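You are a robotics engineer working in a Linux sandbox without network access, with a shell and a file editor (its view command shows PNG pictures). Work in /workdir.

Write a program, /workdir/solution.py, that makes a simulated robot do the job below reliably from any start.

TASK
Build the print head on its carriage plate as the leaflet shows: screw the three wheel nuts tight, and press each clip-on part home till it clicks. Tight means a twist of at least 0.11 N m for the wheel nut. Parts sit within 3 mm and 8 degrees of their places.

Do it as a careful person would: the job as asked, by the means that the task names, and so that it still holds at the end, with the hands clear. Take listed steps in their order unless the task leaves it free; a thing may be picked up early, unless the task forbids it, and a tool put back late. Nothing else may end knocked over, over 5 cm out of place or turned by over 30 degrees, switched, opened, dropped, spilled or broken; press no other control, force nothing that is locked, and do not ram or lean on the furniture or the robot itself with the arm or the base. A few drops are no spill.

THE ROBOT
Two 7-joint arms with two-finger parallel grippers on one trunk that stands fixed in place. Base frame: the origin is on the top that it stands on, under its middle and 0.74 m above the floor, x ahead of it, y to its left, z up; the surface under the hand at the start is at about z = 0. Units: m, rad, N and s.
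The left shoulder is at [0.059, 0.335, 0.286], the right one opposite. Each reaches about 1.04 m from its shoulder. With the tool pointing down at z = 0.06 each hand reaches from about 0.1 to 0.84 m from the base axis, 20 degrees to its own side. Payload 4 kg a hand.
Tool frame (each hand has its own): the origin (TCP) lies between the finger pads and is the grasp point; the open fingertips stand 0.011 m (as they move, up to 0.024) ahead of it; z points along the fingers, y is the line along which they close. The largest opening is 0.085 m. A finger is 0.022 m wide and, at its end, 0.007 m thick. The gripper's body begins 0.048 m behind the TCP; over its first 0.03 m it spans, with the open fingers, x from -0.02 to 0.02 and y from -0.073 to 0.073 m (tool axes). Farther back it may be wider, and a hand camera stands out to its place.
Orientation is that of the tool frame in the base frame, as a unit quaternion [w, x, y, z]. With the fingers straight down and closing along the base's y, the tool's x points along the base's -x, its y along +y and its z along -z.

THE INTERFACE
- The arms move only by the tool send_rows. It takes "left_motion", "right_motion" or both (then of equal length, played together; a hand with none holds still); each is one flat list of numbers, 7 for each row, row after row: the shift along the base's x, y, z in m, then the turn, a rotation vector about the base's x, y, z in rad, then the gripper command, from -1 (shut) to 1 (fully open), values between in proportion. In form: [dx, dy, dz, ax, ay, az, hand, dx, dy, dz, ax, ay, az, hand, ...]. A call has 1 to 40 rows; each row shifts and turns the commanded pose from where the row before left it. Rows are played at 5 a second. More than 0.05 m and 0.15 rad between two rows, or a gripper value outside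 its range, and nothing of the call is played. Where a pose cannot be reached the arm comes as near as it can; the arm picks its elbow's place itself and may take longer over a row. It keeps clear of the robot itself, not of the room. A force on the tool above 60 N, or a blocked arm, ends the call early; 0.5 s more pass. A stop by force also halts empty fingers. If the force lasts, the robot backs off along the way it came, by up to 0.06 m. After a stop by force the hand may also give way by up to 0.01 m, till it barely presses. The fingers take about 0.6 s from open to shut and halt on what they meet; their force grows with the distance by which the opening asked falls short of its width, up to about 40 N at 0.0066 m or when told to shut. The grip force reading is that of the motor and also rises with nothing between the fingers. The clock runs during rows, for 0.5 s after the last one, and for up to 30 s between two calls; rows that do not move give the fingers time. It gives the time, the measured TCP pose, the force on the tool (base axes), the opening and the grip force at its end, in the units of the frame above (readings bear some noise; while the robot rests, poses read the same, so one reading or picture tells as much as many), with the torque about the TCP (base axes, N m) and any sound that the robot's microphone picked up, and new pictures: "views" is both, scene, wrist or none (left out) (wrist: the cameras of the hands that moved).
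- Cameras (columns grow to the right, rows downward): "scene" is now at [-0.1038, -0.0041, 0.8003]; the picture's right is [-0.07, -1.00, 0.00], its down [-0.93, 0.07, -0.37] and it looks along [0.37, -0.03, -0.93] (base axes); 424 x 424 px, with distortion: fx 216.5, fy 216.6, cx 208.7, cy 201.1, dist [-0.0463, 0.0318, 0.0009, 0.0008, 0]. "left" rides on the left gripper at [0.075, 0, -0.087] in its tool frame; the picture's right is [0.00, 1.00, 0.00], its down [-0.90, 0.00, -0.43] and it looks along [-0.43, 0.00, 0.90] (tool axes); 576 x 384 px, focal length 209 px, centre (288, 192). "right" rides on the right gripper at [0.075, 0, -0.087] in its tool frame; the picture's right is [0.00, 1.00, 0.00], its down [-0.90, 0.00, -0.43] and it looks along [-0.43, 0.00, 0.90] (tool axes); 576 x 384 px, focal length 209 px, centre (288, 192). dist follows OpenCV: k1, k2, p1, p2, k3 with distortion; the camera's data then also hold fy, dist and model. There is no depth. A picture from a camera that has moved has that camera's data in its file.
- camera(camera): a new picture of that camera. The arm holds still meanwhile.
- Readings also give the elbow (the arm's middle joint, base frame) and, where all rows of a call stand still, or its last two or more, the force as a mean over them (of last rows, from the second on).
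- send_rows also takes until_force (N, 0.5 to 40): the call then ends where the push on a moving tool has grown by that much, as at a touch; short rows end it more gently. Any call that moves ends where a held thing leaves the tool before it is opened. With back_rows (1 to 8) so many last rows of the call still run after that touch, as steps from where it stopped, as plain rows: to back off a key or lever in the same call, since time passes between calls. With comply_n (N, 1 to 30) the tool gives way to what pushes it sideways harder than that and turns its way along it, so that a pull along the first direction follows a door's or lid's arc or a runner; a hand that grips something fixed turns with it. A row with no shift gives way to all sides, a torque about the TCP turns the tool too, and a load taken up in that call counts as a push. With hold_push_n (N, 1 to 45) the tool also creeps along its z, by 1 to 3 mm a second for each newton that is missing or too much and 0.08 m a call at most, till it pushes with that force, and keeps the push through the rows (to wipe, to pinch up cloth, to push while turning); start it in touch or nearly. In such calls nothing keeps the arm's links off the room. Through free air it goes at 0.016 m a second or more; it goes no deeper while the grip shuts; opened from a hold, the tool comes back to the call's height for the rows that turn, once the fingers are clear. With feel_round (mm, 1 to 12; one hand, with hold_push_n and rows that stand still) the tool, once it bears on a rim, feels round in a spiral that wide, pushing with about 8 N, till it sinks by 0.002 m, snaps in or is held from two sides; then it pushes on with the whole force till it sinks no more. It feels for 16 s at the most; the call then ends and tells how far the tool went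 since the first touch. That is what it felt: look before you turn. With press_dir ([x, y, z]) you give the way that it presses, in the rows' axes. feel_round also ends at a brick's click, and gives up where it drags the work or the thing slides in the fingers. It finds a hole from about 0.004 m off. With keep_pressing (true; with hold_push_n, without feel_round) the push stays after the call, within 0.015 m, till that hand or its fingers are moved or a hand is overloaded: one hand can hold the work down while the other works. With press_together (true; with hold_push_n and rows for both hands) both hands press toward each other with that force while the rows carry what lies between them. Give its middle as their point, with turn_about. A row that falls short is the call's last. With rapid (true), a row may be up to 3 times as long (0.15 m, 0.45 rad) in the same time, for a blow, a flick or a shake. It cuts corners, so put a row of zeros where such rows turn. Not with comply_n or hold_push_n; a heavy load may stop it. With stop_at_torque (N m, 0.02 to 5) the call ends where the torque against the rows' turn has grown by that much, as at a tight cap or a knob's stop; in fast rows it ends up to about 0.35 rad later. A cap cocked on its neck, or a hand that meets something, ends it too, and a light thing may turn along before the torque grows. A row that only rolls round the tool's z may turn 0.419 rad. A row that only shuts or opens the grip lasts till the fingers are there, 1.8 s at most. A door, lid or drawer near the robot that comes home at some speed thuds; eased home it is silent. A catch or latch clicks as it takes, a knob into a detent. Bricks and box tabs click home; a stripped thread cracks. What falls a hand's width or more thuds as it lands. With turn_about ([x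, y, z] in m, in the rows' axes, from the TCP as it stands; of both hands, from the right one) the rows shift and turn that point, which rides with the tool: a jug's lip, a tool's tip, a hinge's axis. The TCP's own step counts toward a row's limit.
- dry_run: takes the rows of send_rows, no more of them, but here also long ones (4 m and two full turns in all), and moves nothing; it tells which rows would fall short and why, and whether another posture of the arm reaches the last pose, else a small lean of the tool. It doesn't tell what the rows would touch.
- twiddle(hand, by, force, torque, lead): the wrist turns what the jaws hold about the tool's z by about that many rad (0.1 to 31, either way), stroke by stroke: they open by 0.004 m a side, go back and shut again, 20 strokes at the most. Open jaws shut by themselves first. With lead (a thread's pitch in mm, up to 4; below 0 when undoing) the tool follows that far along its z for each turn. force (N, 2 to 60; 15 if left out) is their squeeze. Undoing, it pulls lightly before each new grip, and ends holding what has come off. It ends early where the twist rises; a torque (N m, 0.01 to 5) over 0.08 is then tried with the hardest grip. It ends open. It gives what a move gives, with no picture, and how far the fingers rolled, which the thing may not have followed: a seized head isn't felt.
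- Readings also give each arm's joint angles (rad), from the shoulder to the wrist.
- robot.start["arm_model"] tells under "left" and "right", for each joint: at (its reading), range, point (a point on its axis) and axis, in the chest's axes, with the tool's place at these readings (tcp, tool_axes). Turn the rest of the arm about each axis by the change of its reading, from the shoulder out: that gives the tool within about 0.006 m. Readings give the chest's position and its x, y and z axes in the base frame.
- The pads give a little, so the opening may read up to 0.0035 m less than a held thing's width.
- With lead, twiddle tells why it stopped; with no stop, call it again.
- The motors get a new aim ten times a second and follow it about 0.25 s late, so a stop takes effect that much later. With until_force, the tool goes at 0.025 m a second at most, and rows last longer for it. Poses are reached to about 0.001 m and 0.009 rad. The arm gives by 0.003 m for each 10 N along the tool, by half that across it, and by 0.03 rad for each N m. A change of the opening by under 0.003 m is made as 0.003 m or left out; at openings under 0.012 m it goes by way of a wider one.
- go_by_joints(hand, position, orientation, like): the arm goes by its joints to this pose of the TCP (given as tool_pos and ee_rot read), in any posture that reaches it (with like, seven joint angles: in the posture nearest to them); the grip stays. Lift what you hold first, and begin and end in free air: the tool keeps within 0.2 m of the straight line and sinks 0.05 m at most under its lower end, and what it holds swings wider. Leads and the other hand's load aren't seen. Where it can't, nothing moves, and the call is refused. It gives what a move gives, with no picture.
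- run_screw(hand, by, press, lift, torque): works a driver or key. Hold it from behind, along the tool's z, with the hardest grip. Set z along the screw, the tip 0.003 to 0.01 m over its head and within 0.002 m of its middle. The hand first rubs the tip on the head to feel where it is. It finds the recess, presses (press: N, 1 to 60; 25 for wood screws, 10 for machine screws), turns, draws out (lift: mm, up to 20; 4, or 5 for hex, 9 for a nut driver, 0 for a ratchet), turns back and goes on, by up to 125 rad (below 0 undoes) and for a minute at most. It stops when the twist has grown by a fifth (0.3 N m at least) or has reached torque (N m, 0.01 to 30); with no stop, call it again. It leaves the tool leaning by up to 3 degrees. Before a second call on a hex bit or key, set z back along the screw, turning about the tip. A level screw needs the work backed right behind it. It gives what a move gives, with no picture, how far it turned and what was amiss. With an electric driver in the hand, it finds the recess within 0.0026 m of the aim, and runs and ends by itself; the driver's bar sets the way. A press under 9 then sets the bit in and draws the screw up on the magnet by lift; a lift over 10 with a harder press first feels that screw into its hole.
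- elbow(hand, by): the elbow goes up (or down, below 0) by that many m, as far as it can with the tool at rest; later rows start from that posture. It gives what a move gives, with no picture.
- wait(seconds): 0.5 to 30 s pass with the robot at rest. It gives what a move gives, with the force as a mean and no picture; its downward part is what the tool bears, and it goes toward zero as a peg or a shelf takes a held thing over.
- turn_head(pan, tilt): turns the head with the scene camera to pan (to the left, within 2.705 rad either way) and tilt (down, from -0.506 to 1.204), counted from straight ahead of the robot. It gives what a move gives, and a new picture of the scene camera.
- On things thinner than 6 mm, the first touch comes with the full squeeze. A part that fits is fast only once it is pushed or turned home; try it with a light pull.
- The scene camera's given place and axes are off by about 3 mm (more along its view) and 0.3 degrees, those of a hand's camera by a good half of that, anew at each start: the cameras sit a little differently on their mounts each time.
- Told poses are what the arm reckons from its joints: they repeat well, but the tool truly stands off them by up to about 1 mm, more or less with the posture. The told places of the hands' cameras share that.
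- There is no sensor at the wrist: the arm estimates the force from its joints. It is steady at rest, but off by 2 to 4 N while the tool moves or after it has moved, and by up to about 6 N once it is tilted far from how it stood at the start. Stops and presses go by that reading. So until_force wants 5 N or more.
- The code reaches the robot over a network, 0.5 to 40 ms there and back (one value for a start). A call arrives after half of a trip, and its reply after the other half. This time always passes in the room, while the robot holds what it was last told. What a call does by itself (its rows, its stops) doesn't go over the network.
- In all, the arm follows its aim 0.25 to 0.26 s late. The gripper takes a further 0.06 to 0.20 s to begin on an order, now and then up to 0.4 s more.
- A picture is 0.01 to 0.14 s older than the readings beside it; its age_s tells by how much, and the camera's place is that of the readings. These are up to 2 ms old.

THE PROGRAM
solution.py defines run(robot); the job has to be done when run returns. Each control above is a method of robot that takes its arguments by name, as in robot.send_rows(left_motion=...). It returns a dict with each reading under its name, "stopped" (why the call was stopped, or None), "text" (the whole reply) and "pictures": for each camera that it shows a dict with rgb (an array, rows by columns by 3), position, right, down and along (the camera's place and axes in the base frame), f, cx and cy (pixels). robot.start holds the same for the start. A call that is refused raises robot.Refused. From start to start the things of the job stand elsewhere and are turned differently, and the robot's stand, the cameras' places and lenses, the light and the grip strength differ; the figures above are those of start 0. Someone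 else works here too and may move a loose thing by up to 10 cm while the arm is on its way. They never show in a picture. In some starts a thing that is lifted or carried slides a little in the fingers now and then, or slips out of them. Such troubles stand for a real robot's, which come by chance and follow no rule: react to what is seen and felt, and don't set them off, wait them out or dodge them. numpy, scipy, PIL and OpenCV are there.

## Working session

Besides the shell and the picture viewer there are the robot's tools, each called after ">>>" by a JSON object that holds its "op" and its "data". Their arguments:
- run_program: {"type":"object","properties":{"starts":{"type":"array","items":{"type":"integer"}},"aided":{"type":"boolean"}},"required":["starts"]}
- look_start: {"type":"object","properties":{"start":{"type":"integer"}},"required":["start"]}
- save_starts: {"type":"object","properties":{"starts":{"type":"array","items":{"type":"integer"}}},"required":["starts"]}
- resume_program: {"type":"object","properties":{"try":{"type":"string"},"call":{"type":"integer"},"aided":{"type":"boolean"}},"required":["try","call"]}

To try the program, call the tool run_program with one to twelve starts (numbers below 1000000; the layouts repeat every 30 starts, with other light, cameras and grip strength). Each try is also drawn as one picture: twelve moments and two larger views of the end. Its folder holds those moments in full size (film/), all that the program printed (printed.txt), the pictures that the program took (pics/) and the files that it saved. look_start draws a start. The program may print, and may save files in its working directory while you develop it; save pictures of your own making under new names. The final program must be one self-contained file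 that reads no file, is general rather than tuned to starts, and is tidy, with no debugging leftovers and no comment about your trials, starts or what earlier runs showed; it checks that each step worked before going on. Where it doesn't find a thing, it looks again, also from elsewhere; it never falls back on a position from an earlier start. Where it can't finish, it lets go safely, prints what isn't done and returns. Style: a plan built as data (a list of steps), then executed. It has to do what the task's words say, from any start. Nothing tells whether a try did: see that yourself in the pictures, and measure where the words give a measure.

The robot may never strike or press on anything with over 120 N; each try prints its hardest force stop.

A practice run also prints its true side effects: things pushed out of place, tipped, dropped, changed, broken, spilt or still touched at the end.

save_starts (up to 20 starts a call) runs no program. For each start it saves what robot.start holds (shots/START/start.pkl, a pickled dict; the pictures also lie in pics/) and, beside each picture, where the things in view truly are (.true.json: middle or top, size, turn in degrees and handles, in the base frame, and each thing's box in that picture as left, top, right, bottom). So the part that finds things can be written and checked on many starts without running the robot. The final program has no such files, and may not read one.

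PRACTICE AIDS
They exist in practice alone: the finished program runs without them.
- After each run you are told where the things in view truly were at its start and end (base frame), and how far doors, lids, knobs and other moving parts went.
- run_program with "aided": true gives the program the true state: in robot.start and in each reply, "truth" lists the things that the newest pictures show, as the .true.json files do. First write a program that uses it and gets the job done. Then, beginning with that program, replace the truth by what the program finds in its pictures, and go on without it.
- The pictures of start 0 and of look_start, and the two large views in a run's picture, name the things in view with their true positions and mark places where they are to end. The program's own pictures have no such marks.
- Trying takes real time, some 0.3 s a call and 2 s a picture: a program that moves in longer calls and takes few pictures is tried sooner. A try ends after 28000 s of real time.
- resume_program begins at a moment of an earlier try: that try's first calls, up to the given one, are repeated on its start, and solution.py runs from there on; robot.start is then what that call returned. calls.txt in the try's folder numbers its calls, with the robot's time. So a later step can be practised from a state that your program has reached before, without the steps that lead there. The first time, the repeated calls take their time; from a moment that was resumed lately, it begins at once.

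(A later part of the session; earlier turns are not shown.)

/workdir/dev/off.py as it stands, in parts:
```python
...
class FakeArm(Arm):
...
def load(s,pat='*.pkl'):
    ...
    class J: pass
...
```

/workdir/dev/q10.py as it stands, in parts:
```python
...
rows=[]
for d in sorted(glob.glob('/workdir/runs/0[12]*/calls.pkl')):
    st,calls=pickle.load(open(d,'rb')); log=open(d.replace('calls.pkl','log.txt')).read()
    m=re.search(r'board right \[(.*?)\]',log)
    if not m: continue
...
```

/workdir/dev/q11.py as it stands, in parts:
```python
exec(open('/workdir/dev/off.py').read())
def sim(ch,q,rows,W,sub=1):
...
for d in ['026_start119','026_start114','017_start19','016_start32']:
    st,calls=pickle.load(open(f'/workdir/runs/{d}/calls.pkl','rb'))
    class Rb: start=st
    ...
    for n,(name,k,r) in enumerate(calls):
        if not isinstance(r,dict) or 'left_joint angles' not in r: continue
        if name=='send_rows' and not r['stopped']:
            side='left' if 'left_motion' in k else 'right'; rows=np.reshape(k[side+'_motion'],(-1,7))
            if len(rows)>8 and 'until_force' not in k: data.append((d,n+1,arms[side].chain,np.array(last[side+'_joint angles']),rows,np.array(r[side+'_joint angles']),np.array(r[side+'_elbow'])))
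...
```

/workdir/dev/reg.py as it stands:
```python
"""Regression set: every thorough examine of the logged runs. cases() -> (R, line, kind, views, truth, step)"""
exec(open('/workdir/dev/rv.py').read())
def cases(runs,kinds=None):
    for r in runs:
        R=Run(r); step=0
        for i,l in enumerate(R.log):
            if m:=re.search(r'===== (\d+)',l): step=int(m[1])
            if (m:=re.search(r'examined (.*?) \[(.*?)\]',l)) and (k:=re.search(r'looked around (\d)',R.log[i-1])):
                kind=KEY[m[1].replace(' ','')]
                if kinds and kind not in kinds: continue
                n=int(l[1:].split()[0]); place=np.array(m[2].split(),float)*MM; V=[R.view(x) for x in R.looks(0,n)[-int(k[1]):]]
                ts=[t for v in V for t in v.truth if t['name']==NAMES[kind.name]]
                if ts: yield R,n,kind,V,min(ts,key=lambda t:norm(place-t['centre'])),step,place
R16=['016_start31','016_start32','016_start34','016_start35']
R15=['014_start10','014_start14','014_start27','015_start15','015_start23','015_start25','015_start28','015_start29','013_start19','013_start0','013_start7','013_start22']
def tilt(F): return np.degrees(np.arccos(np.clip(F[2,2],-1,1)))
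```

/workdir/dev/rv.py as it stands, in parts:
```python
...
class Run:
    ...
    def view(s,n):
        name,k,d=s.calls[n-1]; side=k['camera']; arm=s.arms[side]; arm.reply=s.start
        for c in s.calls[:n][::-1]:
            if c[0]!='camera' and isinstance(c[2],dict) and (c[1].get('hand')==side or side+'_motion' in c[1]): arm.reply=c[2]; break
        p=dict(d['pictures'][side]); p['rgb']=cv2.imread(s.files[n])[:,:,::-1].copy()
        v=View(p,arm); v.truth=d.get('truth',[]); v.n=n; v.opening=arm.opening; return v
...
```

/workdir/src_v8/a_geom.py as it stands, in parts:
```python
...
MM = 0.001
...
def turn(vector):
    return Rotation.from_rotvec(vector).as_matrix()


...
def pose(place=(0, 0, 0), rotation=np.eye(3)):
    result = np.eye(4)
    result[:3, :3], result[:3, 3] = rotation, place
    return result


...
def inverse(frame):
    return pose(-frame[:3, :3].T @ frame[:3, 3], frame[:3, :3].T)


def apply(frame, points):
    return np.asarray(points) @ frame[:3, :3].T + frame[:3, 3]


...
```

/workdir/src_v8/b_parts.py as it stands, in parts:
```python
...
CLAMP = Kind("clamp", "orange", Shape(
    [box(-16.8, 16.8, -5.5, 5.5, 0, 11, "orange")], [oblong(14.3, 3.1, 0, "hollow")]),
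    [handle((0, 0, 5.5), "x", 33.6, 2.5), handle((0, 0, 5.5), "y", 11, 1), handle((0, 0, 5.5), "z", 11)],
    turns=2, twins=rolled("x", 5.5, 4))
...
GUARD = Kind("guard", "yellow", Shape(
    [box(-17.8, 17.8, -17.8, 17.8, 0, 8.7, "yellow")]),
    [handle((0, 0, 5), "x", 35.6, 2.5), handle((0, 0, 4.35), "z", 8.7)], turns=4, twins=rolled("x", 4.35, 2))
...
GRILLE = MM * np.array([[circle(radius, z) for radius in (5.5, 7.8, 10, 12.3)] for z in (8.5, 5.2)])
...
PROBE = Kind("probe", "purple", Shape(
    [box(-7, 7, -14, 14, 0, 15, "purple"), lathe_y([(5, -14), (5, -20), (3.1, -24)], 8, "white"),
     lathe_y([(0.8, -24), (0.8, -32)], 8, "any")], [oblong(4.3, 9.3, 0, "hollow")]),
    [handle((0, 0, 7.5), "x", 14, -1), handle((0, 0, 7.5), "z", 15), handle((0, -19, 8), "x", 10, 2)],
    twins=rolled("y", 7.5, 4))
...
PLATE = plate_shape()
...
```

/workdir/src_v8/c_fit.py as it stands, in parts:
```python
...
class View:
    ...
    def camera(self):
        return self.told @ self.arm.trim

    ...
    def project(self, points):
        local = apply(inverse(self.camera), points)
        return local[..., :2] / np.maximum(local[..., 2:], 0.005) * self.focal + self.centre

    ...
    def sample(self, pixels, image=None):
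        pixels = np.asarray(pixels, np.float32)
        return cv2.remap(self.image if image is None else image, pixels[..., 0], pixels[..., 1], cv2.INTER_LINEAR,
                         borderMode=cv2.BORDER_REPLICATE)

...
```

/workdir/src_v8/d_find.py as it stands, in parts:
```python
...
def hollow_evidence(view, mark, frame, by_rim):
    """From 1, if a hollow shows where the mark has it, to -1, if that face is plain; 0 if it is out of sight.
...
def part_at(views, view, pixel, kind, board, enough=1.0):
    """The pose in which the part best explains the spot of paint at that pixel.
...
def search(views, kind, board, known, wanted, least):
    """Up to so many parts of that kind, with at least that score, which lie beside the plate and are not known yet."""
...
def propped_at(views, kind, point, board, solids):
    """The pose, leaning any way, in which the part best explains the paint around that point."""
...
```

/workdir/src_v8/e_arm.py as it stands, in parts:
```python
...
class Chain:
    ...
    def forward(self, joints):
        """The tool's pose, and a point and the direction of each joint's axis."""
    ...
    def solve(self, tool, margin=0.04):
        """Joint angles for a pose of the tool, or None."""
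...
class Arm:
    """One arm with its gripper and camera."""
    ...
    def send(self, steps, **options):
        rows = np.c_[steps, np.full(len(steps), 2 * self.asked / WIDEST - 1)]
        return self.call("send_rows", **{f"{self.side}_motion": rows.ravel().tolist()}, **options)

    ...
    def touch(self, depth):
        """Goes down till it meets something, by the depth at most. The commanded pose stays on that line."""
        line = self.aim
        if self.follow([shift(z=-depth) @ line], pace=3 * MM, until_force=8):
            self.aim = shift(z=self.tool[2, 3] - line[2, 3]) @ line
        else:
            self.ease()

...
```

>>> {"op": "run_program", "data": {"starts": [119], "aided": true}}

```text
start 119: the program ran to its end; ended at 30 s after 13 calls; force stops 0; side effects: none; picture: runs/027_start119/film.png
truly, at the start (base frame, m): wheel spacer middle [0.271, -0.092, 0.014], turned 7.0 degrees; carriage wheel middle [0.318, 0.135, 0.014], turned -90.0 degrees; carriage wheel middle [0.076, 0.138, 0.005], turned -112.0 degrees; carriage wheel middle [0.378, 0.323, 0.014], turned 78.0 degrees; hot end middle [0.192, -0.204, 0.017], turned -147.0 degrees; wheel nut middle [0.29, 0.379, 0.007], turned 130.0 degrees; wheel nut middle [0.305, 0.299, 0.016], turned -88.0 degrees; wheel nut middle [0.297, 0.259, 0.016], turned -48.0 degrees; hot end saddle middle [0.269, -0.13, 0.025], turned -90.0 degrees; hot end clamp middle [0.133, -0.275, 0.006], turned 1.0 degrees; fan shroud middle [0.383, -0.116, 0.028], turned 139.0 degrees; hot end fan middle [0.326, -0.181, 0.014], turned 178.0 degrees; fan guard middle [0.31, -0.321, 0.014], turned 130.0 degrees; bed probe middle [0.438, 0.263, 0.017], turned 110.0 degrees;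 part blower middle [0.454, -0.303, 0.016], turned -158.0 degrees; belt grip middle [0.421, -0.008, 0.017], turned 120.0 degrees
truly, at the end (base frame, m): wheel spacer middle [0.271, -0.092, 0.014], turned 7.0 degrees; carriage wheel middle [0.318, 0.135, 0.014], turned -90.0 degrees; carriage wheel middle [0.076, 0.138, 0.005], turned -112.0 degrees; carriage wheel middle [0.378, 0.323, 0.014], turned 78.0 degrees; hot end middle [0.192, -0.204, 0.017], turned -147.0 degrees; wheel nut middle [0.29, 0.379, 0.007], turned 130.0 degrees; wheel nut middle [0.305, 0.299, 0.016], turned -88.0 degrees; wheel nut middle [0.297, 0.259, 0.016], turned -48.0 degrees; hot end saddle middle [0.269, -0.13, 0.025], turned -90.0 degrees; hot end clamp middle [0.133, -0.275, 0.006], turned 1.0 degrees; fan shroud middle [0.383, -0.116, 0.028], turned 139.0 degrees; hot end fan middle [0.326, -0.181, 0.014], turned 178.0 degrees; fan guard middle [0.31, -0.321, 0.014], turned 130.0 degrees; bed probe middle [0.438, 0.263, 0.017], turned 110.0 degrees; part blower middle [0.454, -0.303, 0.016], turned -158.0 degrees; belt grip middle [0.421, -0.008, 0.017], turned 120.0 degrees
home 7.2s [-0.309  0.211 -0.024  2.082  0.005  0.85   0.284] [ 0.142 -0.362  0.697] [ 0.37 -0.42  0.18] 
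A 3.8s [ 0.415  0.546 -0.541  2.051  1.084  0.965  0.52 ] [ 0.26  -0.249  0.647] [ 0.441 -0.159  0.135] 
elbow 0.1 1.0s [ 0.497  0.52  -0.422  2.058  1.044  0.904  0.56 ] [ 0.244 -0.237  0.652] [ 0.441 -0.159  0.135] right hand out of reach, approached as far as the arm can: row 1
elbow 0.05 1.2s [ 0.634  0.49  -0.232  2.063  0.969  0.824  0.628] [ 0.222 -0.218  0.658] [ 0.441 -0.159  0.135] right hand out of reach, approached as far as the arm can: row 1
A again 1.5s [ 0.41   0.546 -0.541  2.047  1.077  0.958  0.539] [ 0.26  -0.25   0.647] [ 0.442 -0.159  0.135] 
nominal [0.803 0.475 0.    2.061 0.85  0.741 0.744]
same pose 2.1s [ 0.794  0.478 -0.016  2.058  0.859  0.75   0.738] [ 0.199 -0.196  0.659] [ 0.441 -0.159  0.135] 
B 2.9s [ 0.508  0.545 -0.888  2.051  0.494  0.796  0.504] [ 0.25  -0.233  0.648] [ 0.184 -0.003  0.127] 
elbow 0.2 1.8s [ 0.874  0.405 -0.354  2.063  0.108  0.714  0.901] [ 0.169 -0.208  0.673] [ 0.184 -0.003  0.127] right hand out of reach, approached as far as the arm can: row 1
elbow 0.02 0.8s [ 0.873  0.405 -0.356  2.063  0.108  0.714  0.901] [ 0.17  -0.208  0.673] [ 0.184 -0.003  0.127] 
C 3.7s [-0.279  0.552  0.71   2.056 -0.394  0.791  0.496] [ 0.273 -0.398  0.642] [ 0.291 -0.586  0.097] 
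elbow 0.2 1.6s [-0.593  0.483  0.265  2.047 -0.089  0.733  0.173] [ 0.22  -0.445  0.658] [ 0.291 -0.586  0.097] right hand out of reach, approached as far as the arm can: row 1
elbow 0.02 0.9s [-0.593  0.483  0.265  2.047 -0.089  0.733  0.173] [ 0.22  -0.445  0.658] [ 0.291 -0.586  0.097]
```

```bash
cd /workdir && export OPENBLAS_NUM_THREADS=1; cat > dev/q12.py <<'EOF'
exec(open('/workdir/dev/off.py').read())
import re
def sim(ch,q,rows):
    Q=[]
    for r in rows:
        T,P,A=ch.forward(q); J=np.vstack([np.cross(A,T[:3,3]-P).T,A.T])
        q=q+J.T@np.linalg.solve(J@J.T+1e-5*np.eye(6),r[:6]); Q.append((q,P))
    return Q
for d in sorted(glob.glob('/workdir/runs/0[12]*/calls.pkl')):
    if '/016' not in d and d<'/workdir/runs/017': continue
    st,calls=pickle.load(open(d,'rb')); log=open(d.replace('calls.pkl','log.txt')).read()
    m=re.search(r'board right \[(.*?)\]',log)
    if not m: continue
    v=np.array(m[1].split(),float); B=inverse(pose(v[:3]*MM,turn(np.radians(v[3:]))))
    class Rb: start=st
    arms={k:Arm(Rb,k) for k in('left','right')}; last=st; out={'left':[],'right':[]}
    for n,(name,k,r) in enumerate(calls):
        if not isinstance(r,dict) or 'left_joint angles' not in r: continue
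        if name=='send_rows':
            side='left' if 'left_motion' in k else 'right'; rows=np.reshape(k[side+'_motion'],(-1,7))
            if len(rows)>4 and 'until_force' not in k:
                Q=sim(arms[side].chain,np.array(last[side+'_joint angles']),rows); P=apply(B,np.array([p for q,p in Q]))
                s=-arms[side].sign
                out[side].append(((s*P[:,3,0]).max(),(s*P[:,5,0]).max(),P[:,5,1].max(),max(abs(q[2]) for q,p in Q),n+1))
        last=r
    t=d.split('/')[-2]
    for side in out:
        o=np.array(out[side]); t+=' | el %.3f@%d (%d) wr %.3f@%d back %.2f j3 %.1f'%(o[:,0].max(),o[o[:,0].argmax(),4],(o[:,0]>0.53).sum(),o[:,1].max(),o[o[:,1].argmax(),4],o[:,2].max(),o[:,3].max())
    print(t)
EOF
python3 dev/q12.py
```

```text
016_start31 | el 0.365@828 (0) wr 0.378@585 back 0.29 j3 1.2 | el 0.411@14 (0) wr 0.476@560 back 0.28 j3 0.9
016_start32 | el 0.552@635 (4) wr 0.425@339 back 0.28 j3 1.3 | el 0.578@535 (5) wr 0.476@572 back 0.30 j3 1.0
016_start34 | el 0.524@1134 (0) wr 0.425@13 back 0.27 j3 1.2 | el 0.439@592 (0) wr 0.449@642 back 0.24 j3 1.1
016_start35 | el 0.605@146 (2) wr 0.525@13 back 0.25 j3 1.2 | el 0.403@1209 (0) wr 0.523@1422 back 0.28 j3 1.4
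017_start17 | el 0.387@95 (0) wr 0.436@542 back 0.22 j3 1.4 | el 0.365@496 (0) wr 0.429@533 back 0.23 j3 0.8
017_start19 | el 0.336@425 (0) wr 0.426@429 back 0.24 j3 1.4 | el 0.575@519 (4) wr 0.475@259 back 0.26 j3 1.1
017_start3 | el 0.437@153 (0) wr 0.423@13 back 0.22 j3 1.0 | el 0.419@340 (0) wr 0.447@340 back 0.15 j3 0.9
017_start4 | el 0.540@477 (2) wr 0.426@13 back 0.29 j3 0.8 | el 0.408@346 (0) wr 0.447@352 back 0.14 j3 0.9
018_start55 | el 0.431@205 (0) wr 0.425@13 back 0.28 j3 0.9 | el 0.427@314 (0) wr 0.429@480 back 0.23 j3 0.9
018_start60 | el 0.356@3 (0) wr 0.425@13 back 0.26 j3 1.0 | el 0.427@309 (0) wr 0.457@309 back 0.16 j3 1.0
018_start67 | el 0.429@205 (0) wr 0.422@13 back 0.26 j3 0.8 | el 0.467@392 (0) wr 0.427@453 back 0.13 j3 0.9
018_start68 | el 0.369@515 (0) wr 0.436@127 back 0.16 j3 0.8 | el 0.369@463 (0) wr 0.426@512 back 0.23 j3 0.8
019_start61 | el 0.305@458 (0) wr 0.377@1359 back 0.25 j3 1.0 | el 0.423@675 (0) wr 0.486@326 back 0.18 j3 0.7
019_start62 | el 0.380@462 (0) wr 0.426@13 back 0.22 j3 0.9 | el 0.468@292 (0) wr 0.427@461 back 0.25 j3 1.1
019_start65 | el 0.466@98 (0) wr 0.525@13 back 0.14 j3 0.9 | el 0.364@356 (0) wr 0.420@364 back 0.24 j3 1.1
019_start66 | el 0.359@3 (0) wr 0.424@13 back 0.24 j3 0.9 | el 0.433@397 (0) wr 0.430@260 back 0.24 j3 0.9
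020_start69 | el 0.452@3 (0) wr 0.525@13 back 0.16 j3 0.8 | el 0.388@254 (0) wr 0.399@250 back 0.21 j3 0.9
020_start71 | el 0.452@3 (0) wr 0.524@13 back 0.16 j3 0.8 | el 0.381@255 (0) wr 0.479@253 back 0.23 j3 1.0
020_start72 | el 0.466@220 (0) wr 0.474@13 back 0.22 j3 0.9 | el 0.387@330 (0) wr 0.382@500 back 0.22 j3 0.9
020_start91 | el 0.333@457 (0) wr 0.461@469 back 0.25 j3 1.3 | el 0.474@381 (0) wr 0.481@454 back 0.24 j3 1.3
021_start73 | el 0.357@3 (0) wr 0.425@13 back 0.24 j3 1.0 | el 0.399@367 (0) wr 0.427@410 back 0.14 j3 0.9
021_start76 | el 0.346@319 (0) wr 0.375@13 back 0.25 j3 1.0 | el 0.411@14 (0) wr 0.481@549 back 0.18 j3 1.0
021_start78 | el 0.428@180 (0) wr 0.424@13 back 0.15 j3 1.0 | el 0.413@457 (0) wr 0.428@487 back 0.21 j3 0.8
021_start80 | el 0.430@224 (0) wr 0.461@457 back 0.24 j3 1.0 | el 0.364@422 (0) wr 0.433@304 back 0.23 j3 1.1
022_start81 | el 0.457@3 (0) wr 0.526@13 back 0.13 j3 1.0 | el 0.370@273 (0) wr 0.448@287 back 0.24 j3 1.2
022_start82 | el 0.442@195 (0) wr 0.426@13 back 0.15 j3 1.0 | el 0.454@293 (0) wr 0.426@425 back 0.17 j3 0.9
022_start84 | el 0.436@195 (0) wr 0.430@433 back 0.20 j3 1.2 | el 0.424@408 (0) wr 0.435@470 back 0.23 j3 1.0
022_start86 | el 0.358@389 (0) wr 0.424@13 back 0.19 j3 0.9 | el 0.379@285 (0) wr 0.428@388 back 0.16 j3 0.9
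025_start1018 | el 0.409@3 (0) wr 0.476@13 back 0.18 j3 1.0 | el 0.409@296 (0) wr 0.399@291 back 0.24 j3 1.2
025_start19 | el 0.365@443 (0) wr 0.428@447 back 0.22 j3 1.1 | el 0.454@277 (0) wr 0.477@440 back 0.27 j3 1.0
025_start65 | el 0.462@60 (0) wr 0.526@13 back 0.14 j3 1.1 | el 0.418@352 (0) wr 0.421@352 back 0.24 j3 0.9
025_start68 | el 0.463@143 (0) wr 0.436@132 back 0.16 j3 0.9 | el 0.368@471 (0) wr 0.427@501 back 0.23 j3 0.9
026_start114 | el 0.419@206 (0) wr 0.425@13 back 0.20 j3 0.7 | el 0.533@499 (2) wr 0.433@266 back 0.29 j3 1.1
026_start119 | el 0.481@744 (0) wr 0.469@248 back 0.29 j3 1.1 | el 0.651@376 (6) wr 0.476@376 back 0.29 j3 1.2
026_start121 | el 0.332@451 (0) wr 0.459@463 back 0.24 j3 1.3 | el 0.481@388 (0) wr 0.481@448 back 0.24 j3 1.1
026_start65 | el 0.456@75 (0) wr 0.525@13 back 0.14 j3 1.0 | el 0.417@298 (0) wr 0.419@298 back 0.24 j3 0.9
```

```bash
cd /workdir && export OPENBLAS_NUM_THREADS=1; grep -h "examined \(clamp\|probe\|guard\)" runs/01[6-9]*/log.txt runs/02*/log.txt | python3 -c "
import sys,re,collections,numpy as np
C=collections.Counter()
for l in sys.stdin:
    m=re.search(r'examined (\w+) .*? up \[(.*?)\].*tilt (\d+)',l)
    if m:
        z=float(m[2].split()[2]); t=int(m[3]); q=lambda a:int(round(a/90))*90
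        C[m[1],'true',q(t),'seen',q(np.degrees(np.arccos(z)))]+=1
for k in sorted(C): print(k,C[k])
"; cat > dev/q13.py <<'EOF'
exec(open('/workdir/dev/reg.py').read())
runs=[os.path.basename(os.path.dirname(d)) for d in sorted(glob.glob('/workdir/runs/02[1-6]*/calls.pkl'))]
for R,n,k,V,t,step,place in cases(runs,[CLAMP,PROBE]):
    b=V[0].arm.board; c=np.array(t['centre'])
    ps=[part_at(V,v,v.project(c),k,b) for v in V[:2]]; p=max(filter(None,ps),key=lambda p:p.score)
    fr=[p.frame]+[p.frame@w for w in k.twins]; fr.sort(key=lambda f:-f[2,2])
    mk=[m for m in k.shape.marks if m.paint=='hollow'][0]
    ev=lambda f,r:sum(hollow_evidence(v,mk,f,r) for v in V)
    print(R.d[14:],n,k.name,t['tilt'],len(V),np.array([ev(f,True) for f in fr]),np.array([ev(f,False) for f in fr]),flush=True)
EOF
python3 dev/q13.py
```

```text
('clamp', 'true', 0, 'seen', 0) 70
('clamp', 'true', 0, 'seen', 90) 5
('clamp', 'true', 90, 'seen', 0) 2
('clamp', 'true', 90, 'seen', 90) 4
('clamp', 'true', 180, 'seen', 90) 1
('clamp', 'true', 180, 'seen', 180) 2
('guard', 'true', 0, 'seen', 0) 52
('guard', 'true', 90, 'seen', 90) 5
('guard', 'true', 180, 'seen', 0) 14
('guard', 'true', 180, 'seen', 180) 6
('probe', 'true', 0, 'seen', 0) 41
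('probe', 'true', 0, 'seen', 90) 2
('probe', 'true', 90, 'seen', 90) 10
('probe', 'true', 180, 'seen', 180) 2
021_start73 263 clamp 0 4 [ 0. -1.  0. -4.] [ 0. -1.  0. -4.]
021_start73 285 clamp 0 4 [ 0.    0.   -0.96 -4.  ] [ 0.    0.   -0.96 -4.  ]
021_start73 302 clamp 0 4 [ 0.   -0.97 -0.92 -4.  ] [ 0.   -0.97 -0.92 -4.  ]
021_start73 418 probe 0 4 [ 0.   -0.97 -0.65 -2.9 ] [ 0.   -0.97 -0.65 -4.  ]
021_start76 372 clamp 0 4 [ 0.   -0.22  0.   -4.  ] [ 0. -1.  0. -4.]
021_start76 389 clamp 0 4 [ 0.   -0.9  -0.98 -4.  ] [ 0.   -0.9  -0.98 -4.  ]
021_start76 557 probe 0 4 [ 0.   -0.83 -0.66 -3.66] [ 0.   -0.83 -0.66 -4.  ]
021_start78 305 clamp 0 4 [ 0.   -1.59  0.   -4.  ] [ 0.   -1.78  0.   -4.  ]
021_start78 322 clamp 0 4 [ 0.   -0.45 -0.79 -4.  ] [ 0.   -0.73 -1.   -4.  ]
021_start78 379 clamp 0 4 [ 0.   -0.71 -0.96 -4.  ] [ 0.   -0.94 -1.   -4.  ]
021_start78 495 probe 0 4 [ 0.   -0.89 -0.6  -3.86] [ 0.   -0.98 -0.6  -4.  ]
021_start78 512 probe 0 4 [ 0.   -0.96 -0.98 -2.83] [ 0.   -0.96 -0.98 -4.  ]
021_start80 303 clamp 0 4 [ 0.   -1.94  0.   -4.  ] [ 0.   -2.58  0.   -4.  ]
021_start80 321 clamp 0 4 [ 0.   -0.97 -0.59 -4.  ] [ 0.   -0.97 -0.88 -4.  ]
021_start80 456 probe 0 4 [ 0.   -0.75  0.   -3.63] [ 0.   -0.75  0.   -4.  ]
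021_start80 473 probe 0 4 [ 0.   -0.79 -0.78 -3.12] [ 0.   -0.79 -0.78 -3.96]
022_start81 280 clamp 0 4 [ 0.   -1.83  0.   -3.77] [ 0.   -1.83  0.   -4.  ]
022_start81 298 clamp 0 4 [ 0.   -0.63 -0.67 -4.  ] [ 0.   -0.63 -0.67 -4.  ]
022_start81 427 probe 0 4 [ 0.   -0.96 -0.97 -2.83] [ 0.   -0.96 -0.97 -4.  ]
022_start82 298 clamp 0 4 [ 0.  0. -1. -4.] [ 0.  0. -1. -4.]
022_start82 316 clamp 0 4 [ 0.   -0.89 -0.77 -4.  ] [ 0.   -0.89 -0.96 -4.  ]
022_start82 433 probe 0 4 [ 0.   -0.66 -0.76 -3.06] [ 0.   -0.98 -0.76 -4.  ]
022_start84 276 clamp 0 4 [ 0.    0.    1.   -3.12] [ 0.  0.  1. -4.]
022_start84 299 clamp 0 4 [ 0.   -0.75 -0.92 -3.79] [ 0.   -0.97 -0.97 -4.  ]
022_start84 432 probe 0 4 [ 0.   -0.9  -0.93 -3.32] [ 0.   -0.9  -0.93 -4.  ]
022_start86 269 clamp 0 4 [ 0.   -0.76 -1.   -4.  ] [ 0.   -0.76 -1.   -4.  ]
022_start86 286 clamp 0 4 [ 0.   -0.91 -0.98 -4.  ] [ 0.   -0.91 -0.98 -4.  ]
022_start86 396 probe 0 4 [ 0.   -0.8  -0.48 -3.4 ] [ 0.   -0.8  -0.48 -4.  ]
025_start1018 297 clamp 0 4 [ 0.    0.   -0.91 -4.  ] [ 0.    0.   -0.91 -4.  ]
025_start1018 314 clamp 0 4 [ 0.   -0.86 -0.96 -4.  ] [ 0.   -0.98 -0.96 -4.  ]
025_start1018 458 probe 0 4 [ 0.   -0.87  0.   -3.56] [ 0.   -0.87  0.   -4.  ]
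025_start1018 475 probe 0 4 [ 0.   -0.97 -1.   -2.69] [ 0.   -0.97 -1.   -4.  ]
025_start19 284 clamp 0 4 [ 0.   -1.42  0.   -3.93] [ 0.   -2.34  0.   -4.  ]
025_start19 301 clamp 0 4 [ 0.   -0.82 -0.89 -4.  ] [ 0.   -0.82 -0.89 -4.  ]
025_start19 448 probe 90 4 [ 0.   -0.95  0.95 -4.  ] [ 0.   -0.95 -0.65 -4.  ]
025_start19 466 probe 90 4 [ 0.   -0.72  1.   -4.  ] [ 0.   -0.72  0.45 -4.  ]
025_start19 483 probe 90 4 [-0.57 -0.92  0.97 -0.97] [-0.97 -0.92  0.77 -0.97]
025_start19 500 probe 0 4 [ 0.   -0.98 -0.99 -2.9 ] [ 0.   -0.98 -0.99 -4.  ]
025_start65 351 clamp 0 4 [ 0.   -1.59  0.   -3.6 ] [ 0.   -1.63  0.   -4.  ]
025_start65 368 clamp 0 4 [ 0.   -0.86 -0.68 -4.  ] [ 0.   -0.87 -0.68 -4.  ]
025_start65 491 probe 0 4 [ 0.   -0.86 -0.98 -3.43] [ 0.   -0.86 -0.98 -4.  ]
025_start68 381 clamp 0 4 [ 0.    0.   -1.93 -3.78] [ 0.    0.   -2.47 -4.  ]
025_start68 398 clamp 0 4 [ 0.   -0.5  -0.55 -4.  ] [ 0.   -0.88 -0.64 -4.  ]
025_start68 509 probe 0 4 [ 0.   -0.98 -0.94 -4.  ] [ 0.   -0.98 -0.94 -4.  ]
026_start114 298 clamp 0 4 [ 0.    1.05  0.   -3.74] [ 0.    0.25  0.   -4.  ]
026_start114 316 clamp 0 4 [ 0.  -1.  -0.4 -4. ] [ 0.   -1.   -0.99 -4.  ]
026_start119 352 clamp 0 4 [ 0.   -1.    0.   -2.72] [ 0. -1.  0. -4.]
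026_start119 370 clamp 0 4 [ 0.    0.56 -0.96 -3.56] [ 0.   -0.37 -0.96 -4.  ]
026_start119 388 clamp 0 4 [ 0.    0.97 -0.72 -3.83] [ 0.    0.15 -0.82 -4.  ]
026_start119 407 clamp 90 4 [ 0.    0.97 -0.99 -3.36] [ 0.    0.1  -0.99 -4.  ]
026_start119 425 clamp 180 4 [ 0.    0.05 -0.99  4.  ] [ 0.   -0.41 -0.99  3.6 ]
026_start119 445 clamp 90 4 [ 1.   -0.73 -1.   -0.74] [ 1.   -0.73 -1.   -0.74]
026_start119 465 clamp 0 4 [ 0.   -0.23 -0.44 -3.71] [ 0.   -0.56 -0.44 -4.  ]
026_start119 842 probe 0 4 [ 0.   -0.53 -0.82 -3.09] [ 0.   -0.53 -0.82 -3.99]
026_start121 303 clamp 0 4 [ 0.   -1.6   0.   -3.78] [ 0. -2.  0. -4.]
026_start121 322 clamp 0 4 [ 0.   -0.61 -0.76 -4.  ] [ 0.   -0.61 -1.   -4.  ]
026_start121 456 probe 0 4 [ 0.  0. -1. -4.] [ 0.  0. -1. -4.]
026_start121 474 probe 0 4 [ 0.   -1.   -0.97 -2.87] [ 0.   -1.   -0.97 -4.  ]
026_start65 297 clamp 0 4 [ 0.   -1.63  0.   -3.68] [ 0.   -1.63  0.   -4.  ]
026_start65 314 clamp 0 4 [ 0.   -0.79 -0.88 -4.  ] [ 0.   -0.79 -0.88 -4.  ]
026_start65 419 probe 0 4 [ 0.   -0.86 -0.92 -2.83] [ 0.   -0.86 -0.92 -4.  ]
```

```bash
cd /workdir && export OPENBLAS_NUM_THREADS=1; cat > dev/q14.py <<'EOF'
exec(open('/workdir/dev/reg.py').read())
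runs=[os.path.basename(os.path.dirname(d)) for d in sorted(glob.glob('/workdir/runs/02[1-6]*/calls.pkl'))]
def parts(view,frame):
    rings = GRILLE[int(apply(inverse(frame), view.camera[:3, 3])[2] < 0)]
    px=view.sample(view.project(apply(frame, rings))); L=np.log(px+20)
    f=lambda q:(lambda g,b:b-g)(*q.reshape(2,2,-1).mean((0,2)))
    return f(L.mean(2)),f(L[...,:2].mean(2)-L[...,2]),f(px[...,:2].mean(2)-px[...,2])/100
out=[]
for R,n,k,V,t,step,place in cases(runs,[GUARD]):
    b=V[0].arm.board; c=np.array(t['centre'])
    ps=[part_at(V,v,v.project(c),k,b) for v in V[:2]]+([propped_at(V,k,c,b,[(PLATE,b)])] if t['tilt']%90 else []); p=max(filter(None,ps),key=lambda p:p.score)
    fr=[p.frame,p.frame@k.twins[0]]
    if t['tilt']==90:
        near=V[0]; fr.sort(key=lambda f:-apply(inverse(f),near.camera[:3,3])[2])
    else: fr.sort(key=lambda f:-f[2,2]*np.cos(np.radians(t['tilt'])))
    E=np.array([[parts(v,f) for v in V] for f in fr])
    print(R.d[14:],n,t['tilt'],len(V),*[f'| {E[0,:,j].sum():.2f} {E[1,:,j].sum():.2f}' for j in range(3)],(E[:,:,0].ravel(),E[:,:,1].ravel()) if t['tilt']==90 else '',flush=True)
EOF
python3 dev/q14.py
```

```text
021_start73 368 0 4 | 1.69 -0.58 | -0.85 0.21 | 0.85 -0.41 
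021_start76 449 0 4 | 1.72 -0.59 | -0.74 0.21 | 0.87 -0.36 
021_start76 506 0 4 | 1.68 -0.50 | -0.77 0.14 | 0.86 -0.38 
021_start78 450 0 4 | 1.45 -0.45 | -0.65 0.15 | 0.69 -0.31 
021_start80 400 0 4 | 2.12 -0.72 | -0.42 0.13 | 1.29 -0.51 
022_start81 360 0 4 | 1.62 -0.33 | -0.88 0.13 | 0.86 -0.25 
022_start81 382 0 4 | 1.56 -0.53 | -0.86 0.22 | 0.81 -0.37 
022_start82 382 0 4 | 1.57 -0.57 | -0.83 0.26 | 0.75 -0.36 
022_start84 366 0 4 | 1.18 -0.35 | -1.08 0.21 | 0.41 -0.25 
022_start84 387 0 4 | 1.18 -0.36 | -1.04 0.19 | 0.41 -0.27 
022_start86 351 0 4 | 2.07 -0.59 | -0.83 0.28 | 1.26 -0.39 
025_start1018 385 0 4 | 1.53 -0.47 | -0.67 0.15 | 0.87 -0.35 
025_start1018 402 0 4 | 1.53 -0.51 | -0.67 0.16 | 0.84 -0.34 
025_start19 403 0 4 | 1.51 -0.49 | -0.92 0.25 | 0.66 -0.29 
025_start65 428 0 4 | 1.54 -0.52 | -0.80 0.22 | 0.82 -0.35 
025_start68 464 0 4 | 1.31 -0.42 | -0.92 0.28 | 0.55 -0.26 
026_start114 383 0 4 | 1.02 -0.28 | -0.92 0.18 | 0.34 -0.19 
026_start114 440 0 4 | 0.94 -0.30 | -0.79 0.16 | 0.29 -0.21 
026_start114 458 161 4 | -0.21 0.47 | 0.09 -0.60 | -0.17 -0.08 
026_start114 476 180 4 | 0.48 -0.54 | -0.48 0.06 | 0.04 -0.48 
026_start114 493 90 4 | -0.05 0.13 | 0.01 -0.25 | -0.02 -0.07 (array([-0.03, -0.03,  0.02, -0.02,  0.13, -0.02,  0.04, -0.02], dtype=float32), array([ 0.  ,  0.01, -0.  , -0.  , -0.12,  0.  , -0.12, -0.01], dtype=float32))
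026_start114 510 180 4 | 0.40 -0.54 | -0.40 0.08 | 0.01 -0.45 
026_start114 527 90 4 | -0.03 0.16 | -0.03 -0.28 | -0.03 -0.06 (array([-0.03, -0.03,  0.06, -0.02,  0.14, -0.02,  0.07, -0.02], dtype=float32), array([-0.01,  0.02, -0.04, -0.  , -0.14,  0.01, -0.14, -0.  ], dtype=float32))
026_start114 544 180 4 | 0.40 -0.57 | -0.38 0.10 | 0.03 -0.46 
026_start114 561 90 4 | -0.04 0.12 | -0.04 -0.22 | -0.04 -0.05 (array([-0.06, -0.03,  0.07, -0.02,  0.12, -0.03,  0.04, -0.02], dtype=float32), array([ 0.02,  0.01, -0.07, -0.01, -0.1 ,  0.01, -0.12, -0.01], dtype=float32))
026_start114 578 180 4 | 0.44 -0.53 | -0.42 0.05 | 0.02 -0.48 
026_start114 595 90 4 | -0.05 0.13 | -0.04 -0.24 | -0.04 -0.06 (array([-0.06, -0.03,  0.05, -0.01,  0.13, -0.03,  0.04, -0.02], dtype=float32), array([ 0.  ,  0.01, -0.04, -0.01, -0.13,  0.01, -0.11, -0.01], dtype=float32))
026_start114 612 180 4 | 0.47 -0.58 | -0.44 0.09 | 0.05 -0.50 
026_start114 629 90 4 | -0.04 0.13 | 0.00 -0.23 | -0.00 -0.06 (array([-0.05, -0.03,  0.05, -0.01,  0.13, -0.02,  0.04, -0.02], dtype=float32), array([ 0.  ,  0.02, -0.01, -0.01, -0.12,  0.01, -0.11, -0.  ], dtype=float32))
026_start114 646 180 4 | 0.47 -0.53 | -0.52 0.03 | -0.01 -0.54 
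026_start119 797 0 4 | 0.75 -0.29 | -0.66 0.18 | 0.23 -0.20 
026_start121 389 0 4 | 1.55 -0.19 | -0.90 0.19 | 0.78 -0.07 
026_start121 406 0 4 | 1.53 -0.45 | -0.91 0.19 | 0.72 -0.33 
026_start65 374 0 4 | 1.58 -0.54 | -0.83 0.20 | 0.86 -0.36 
```

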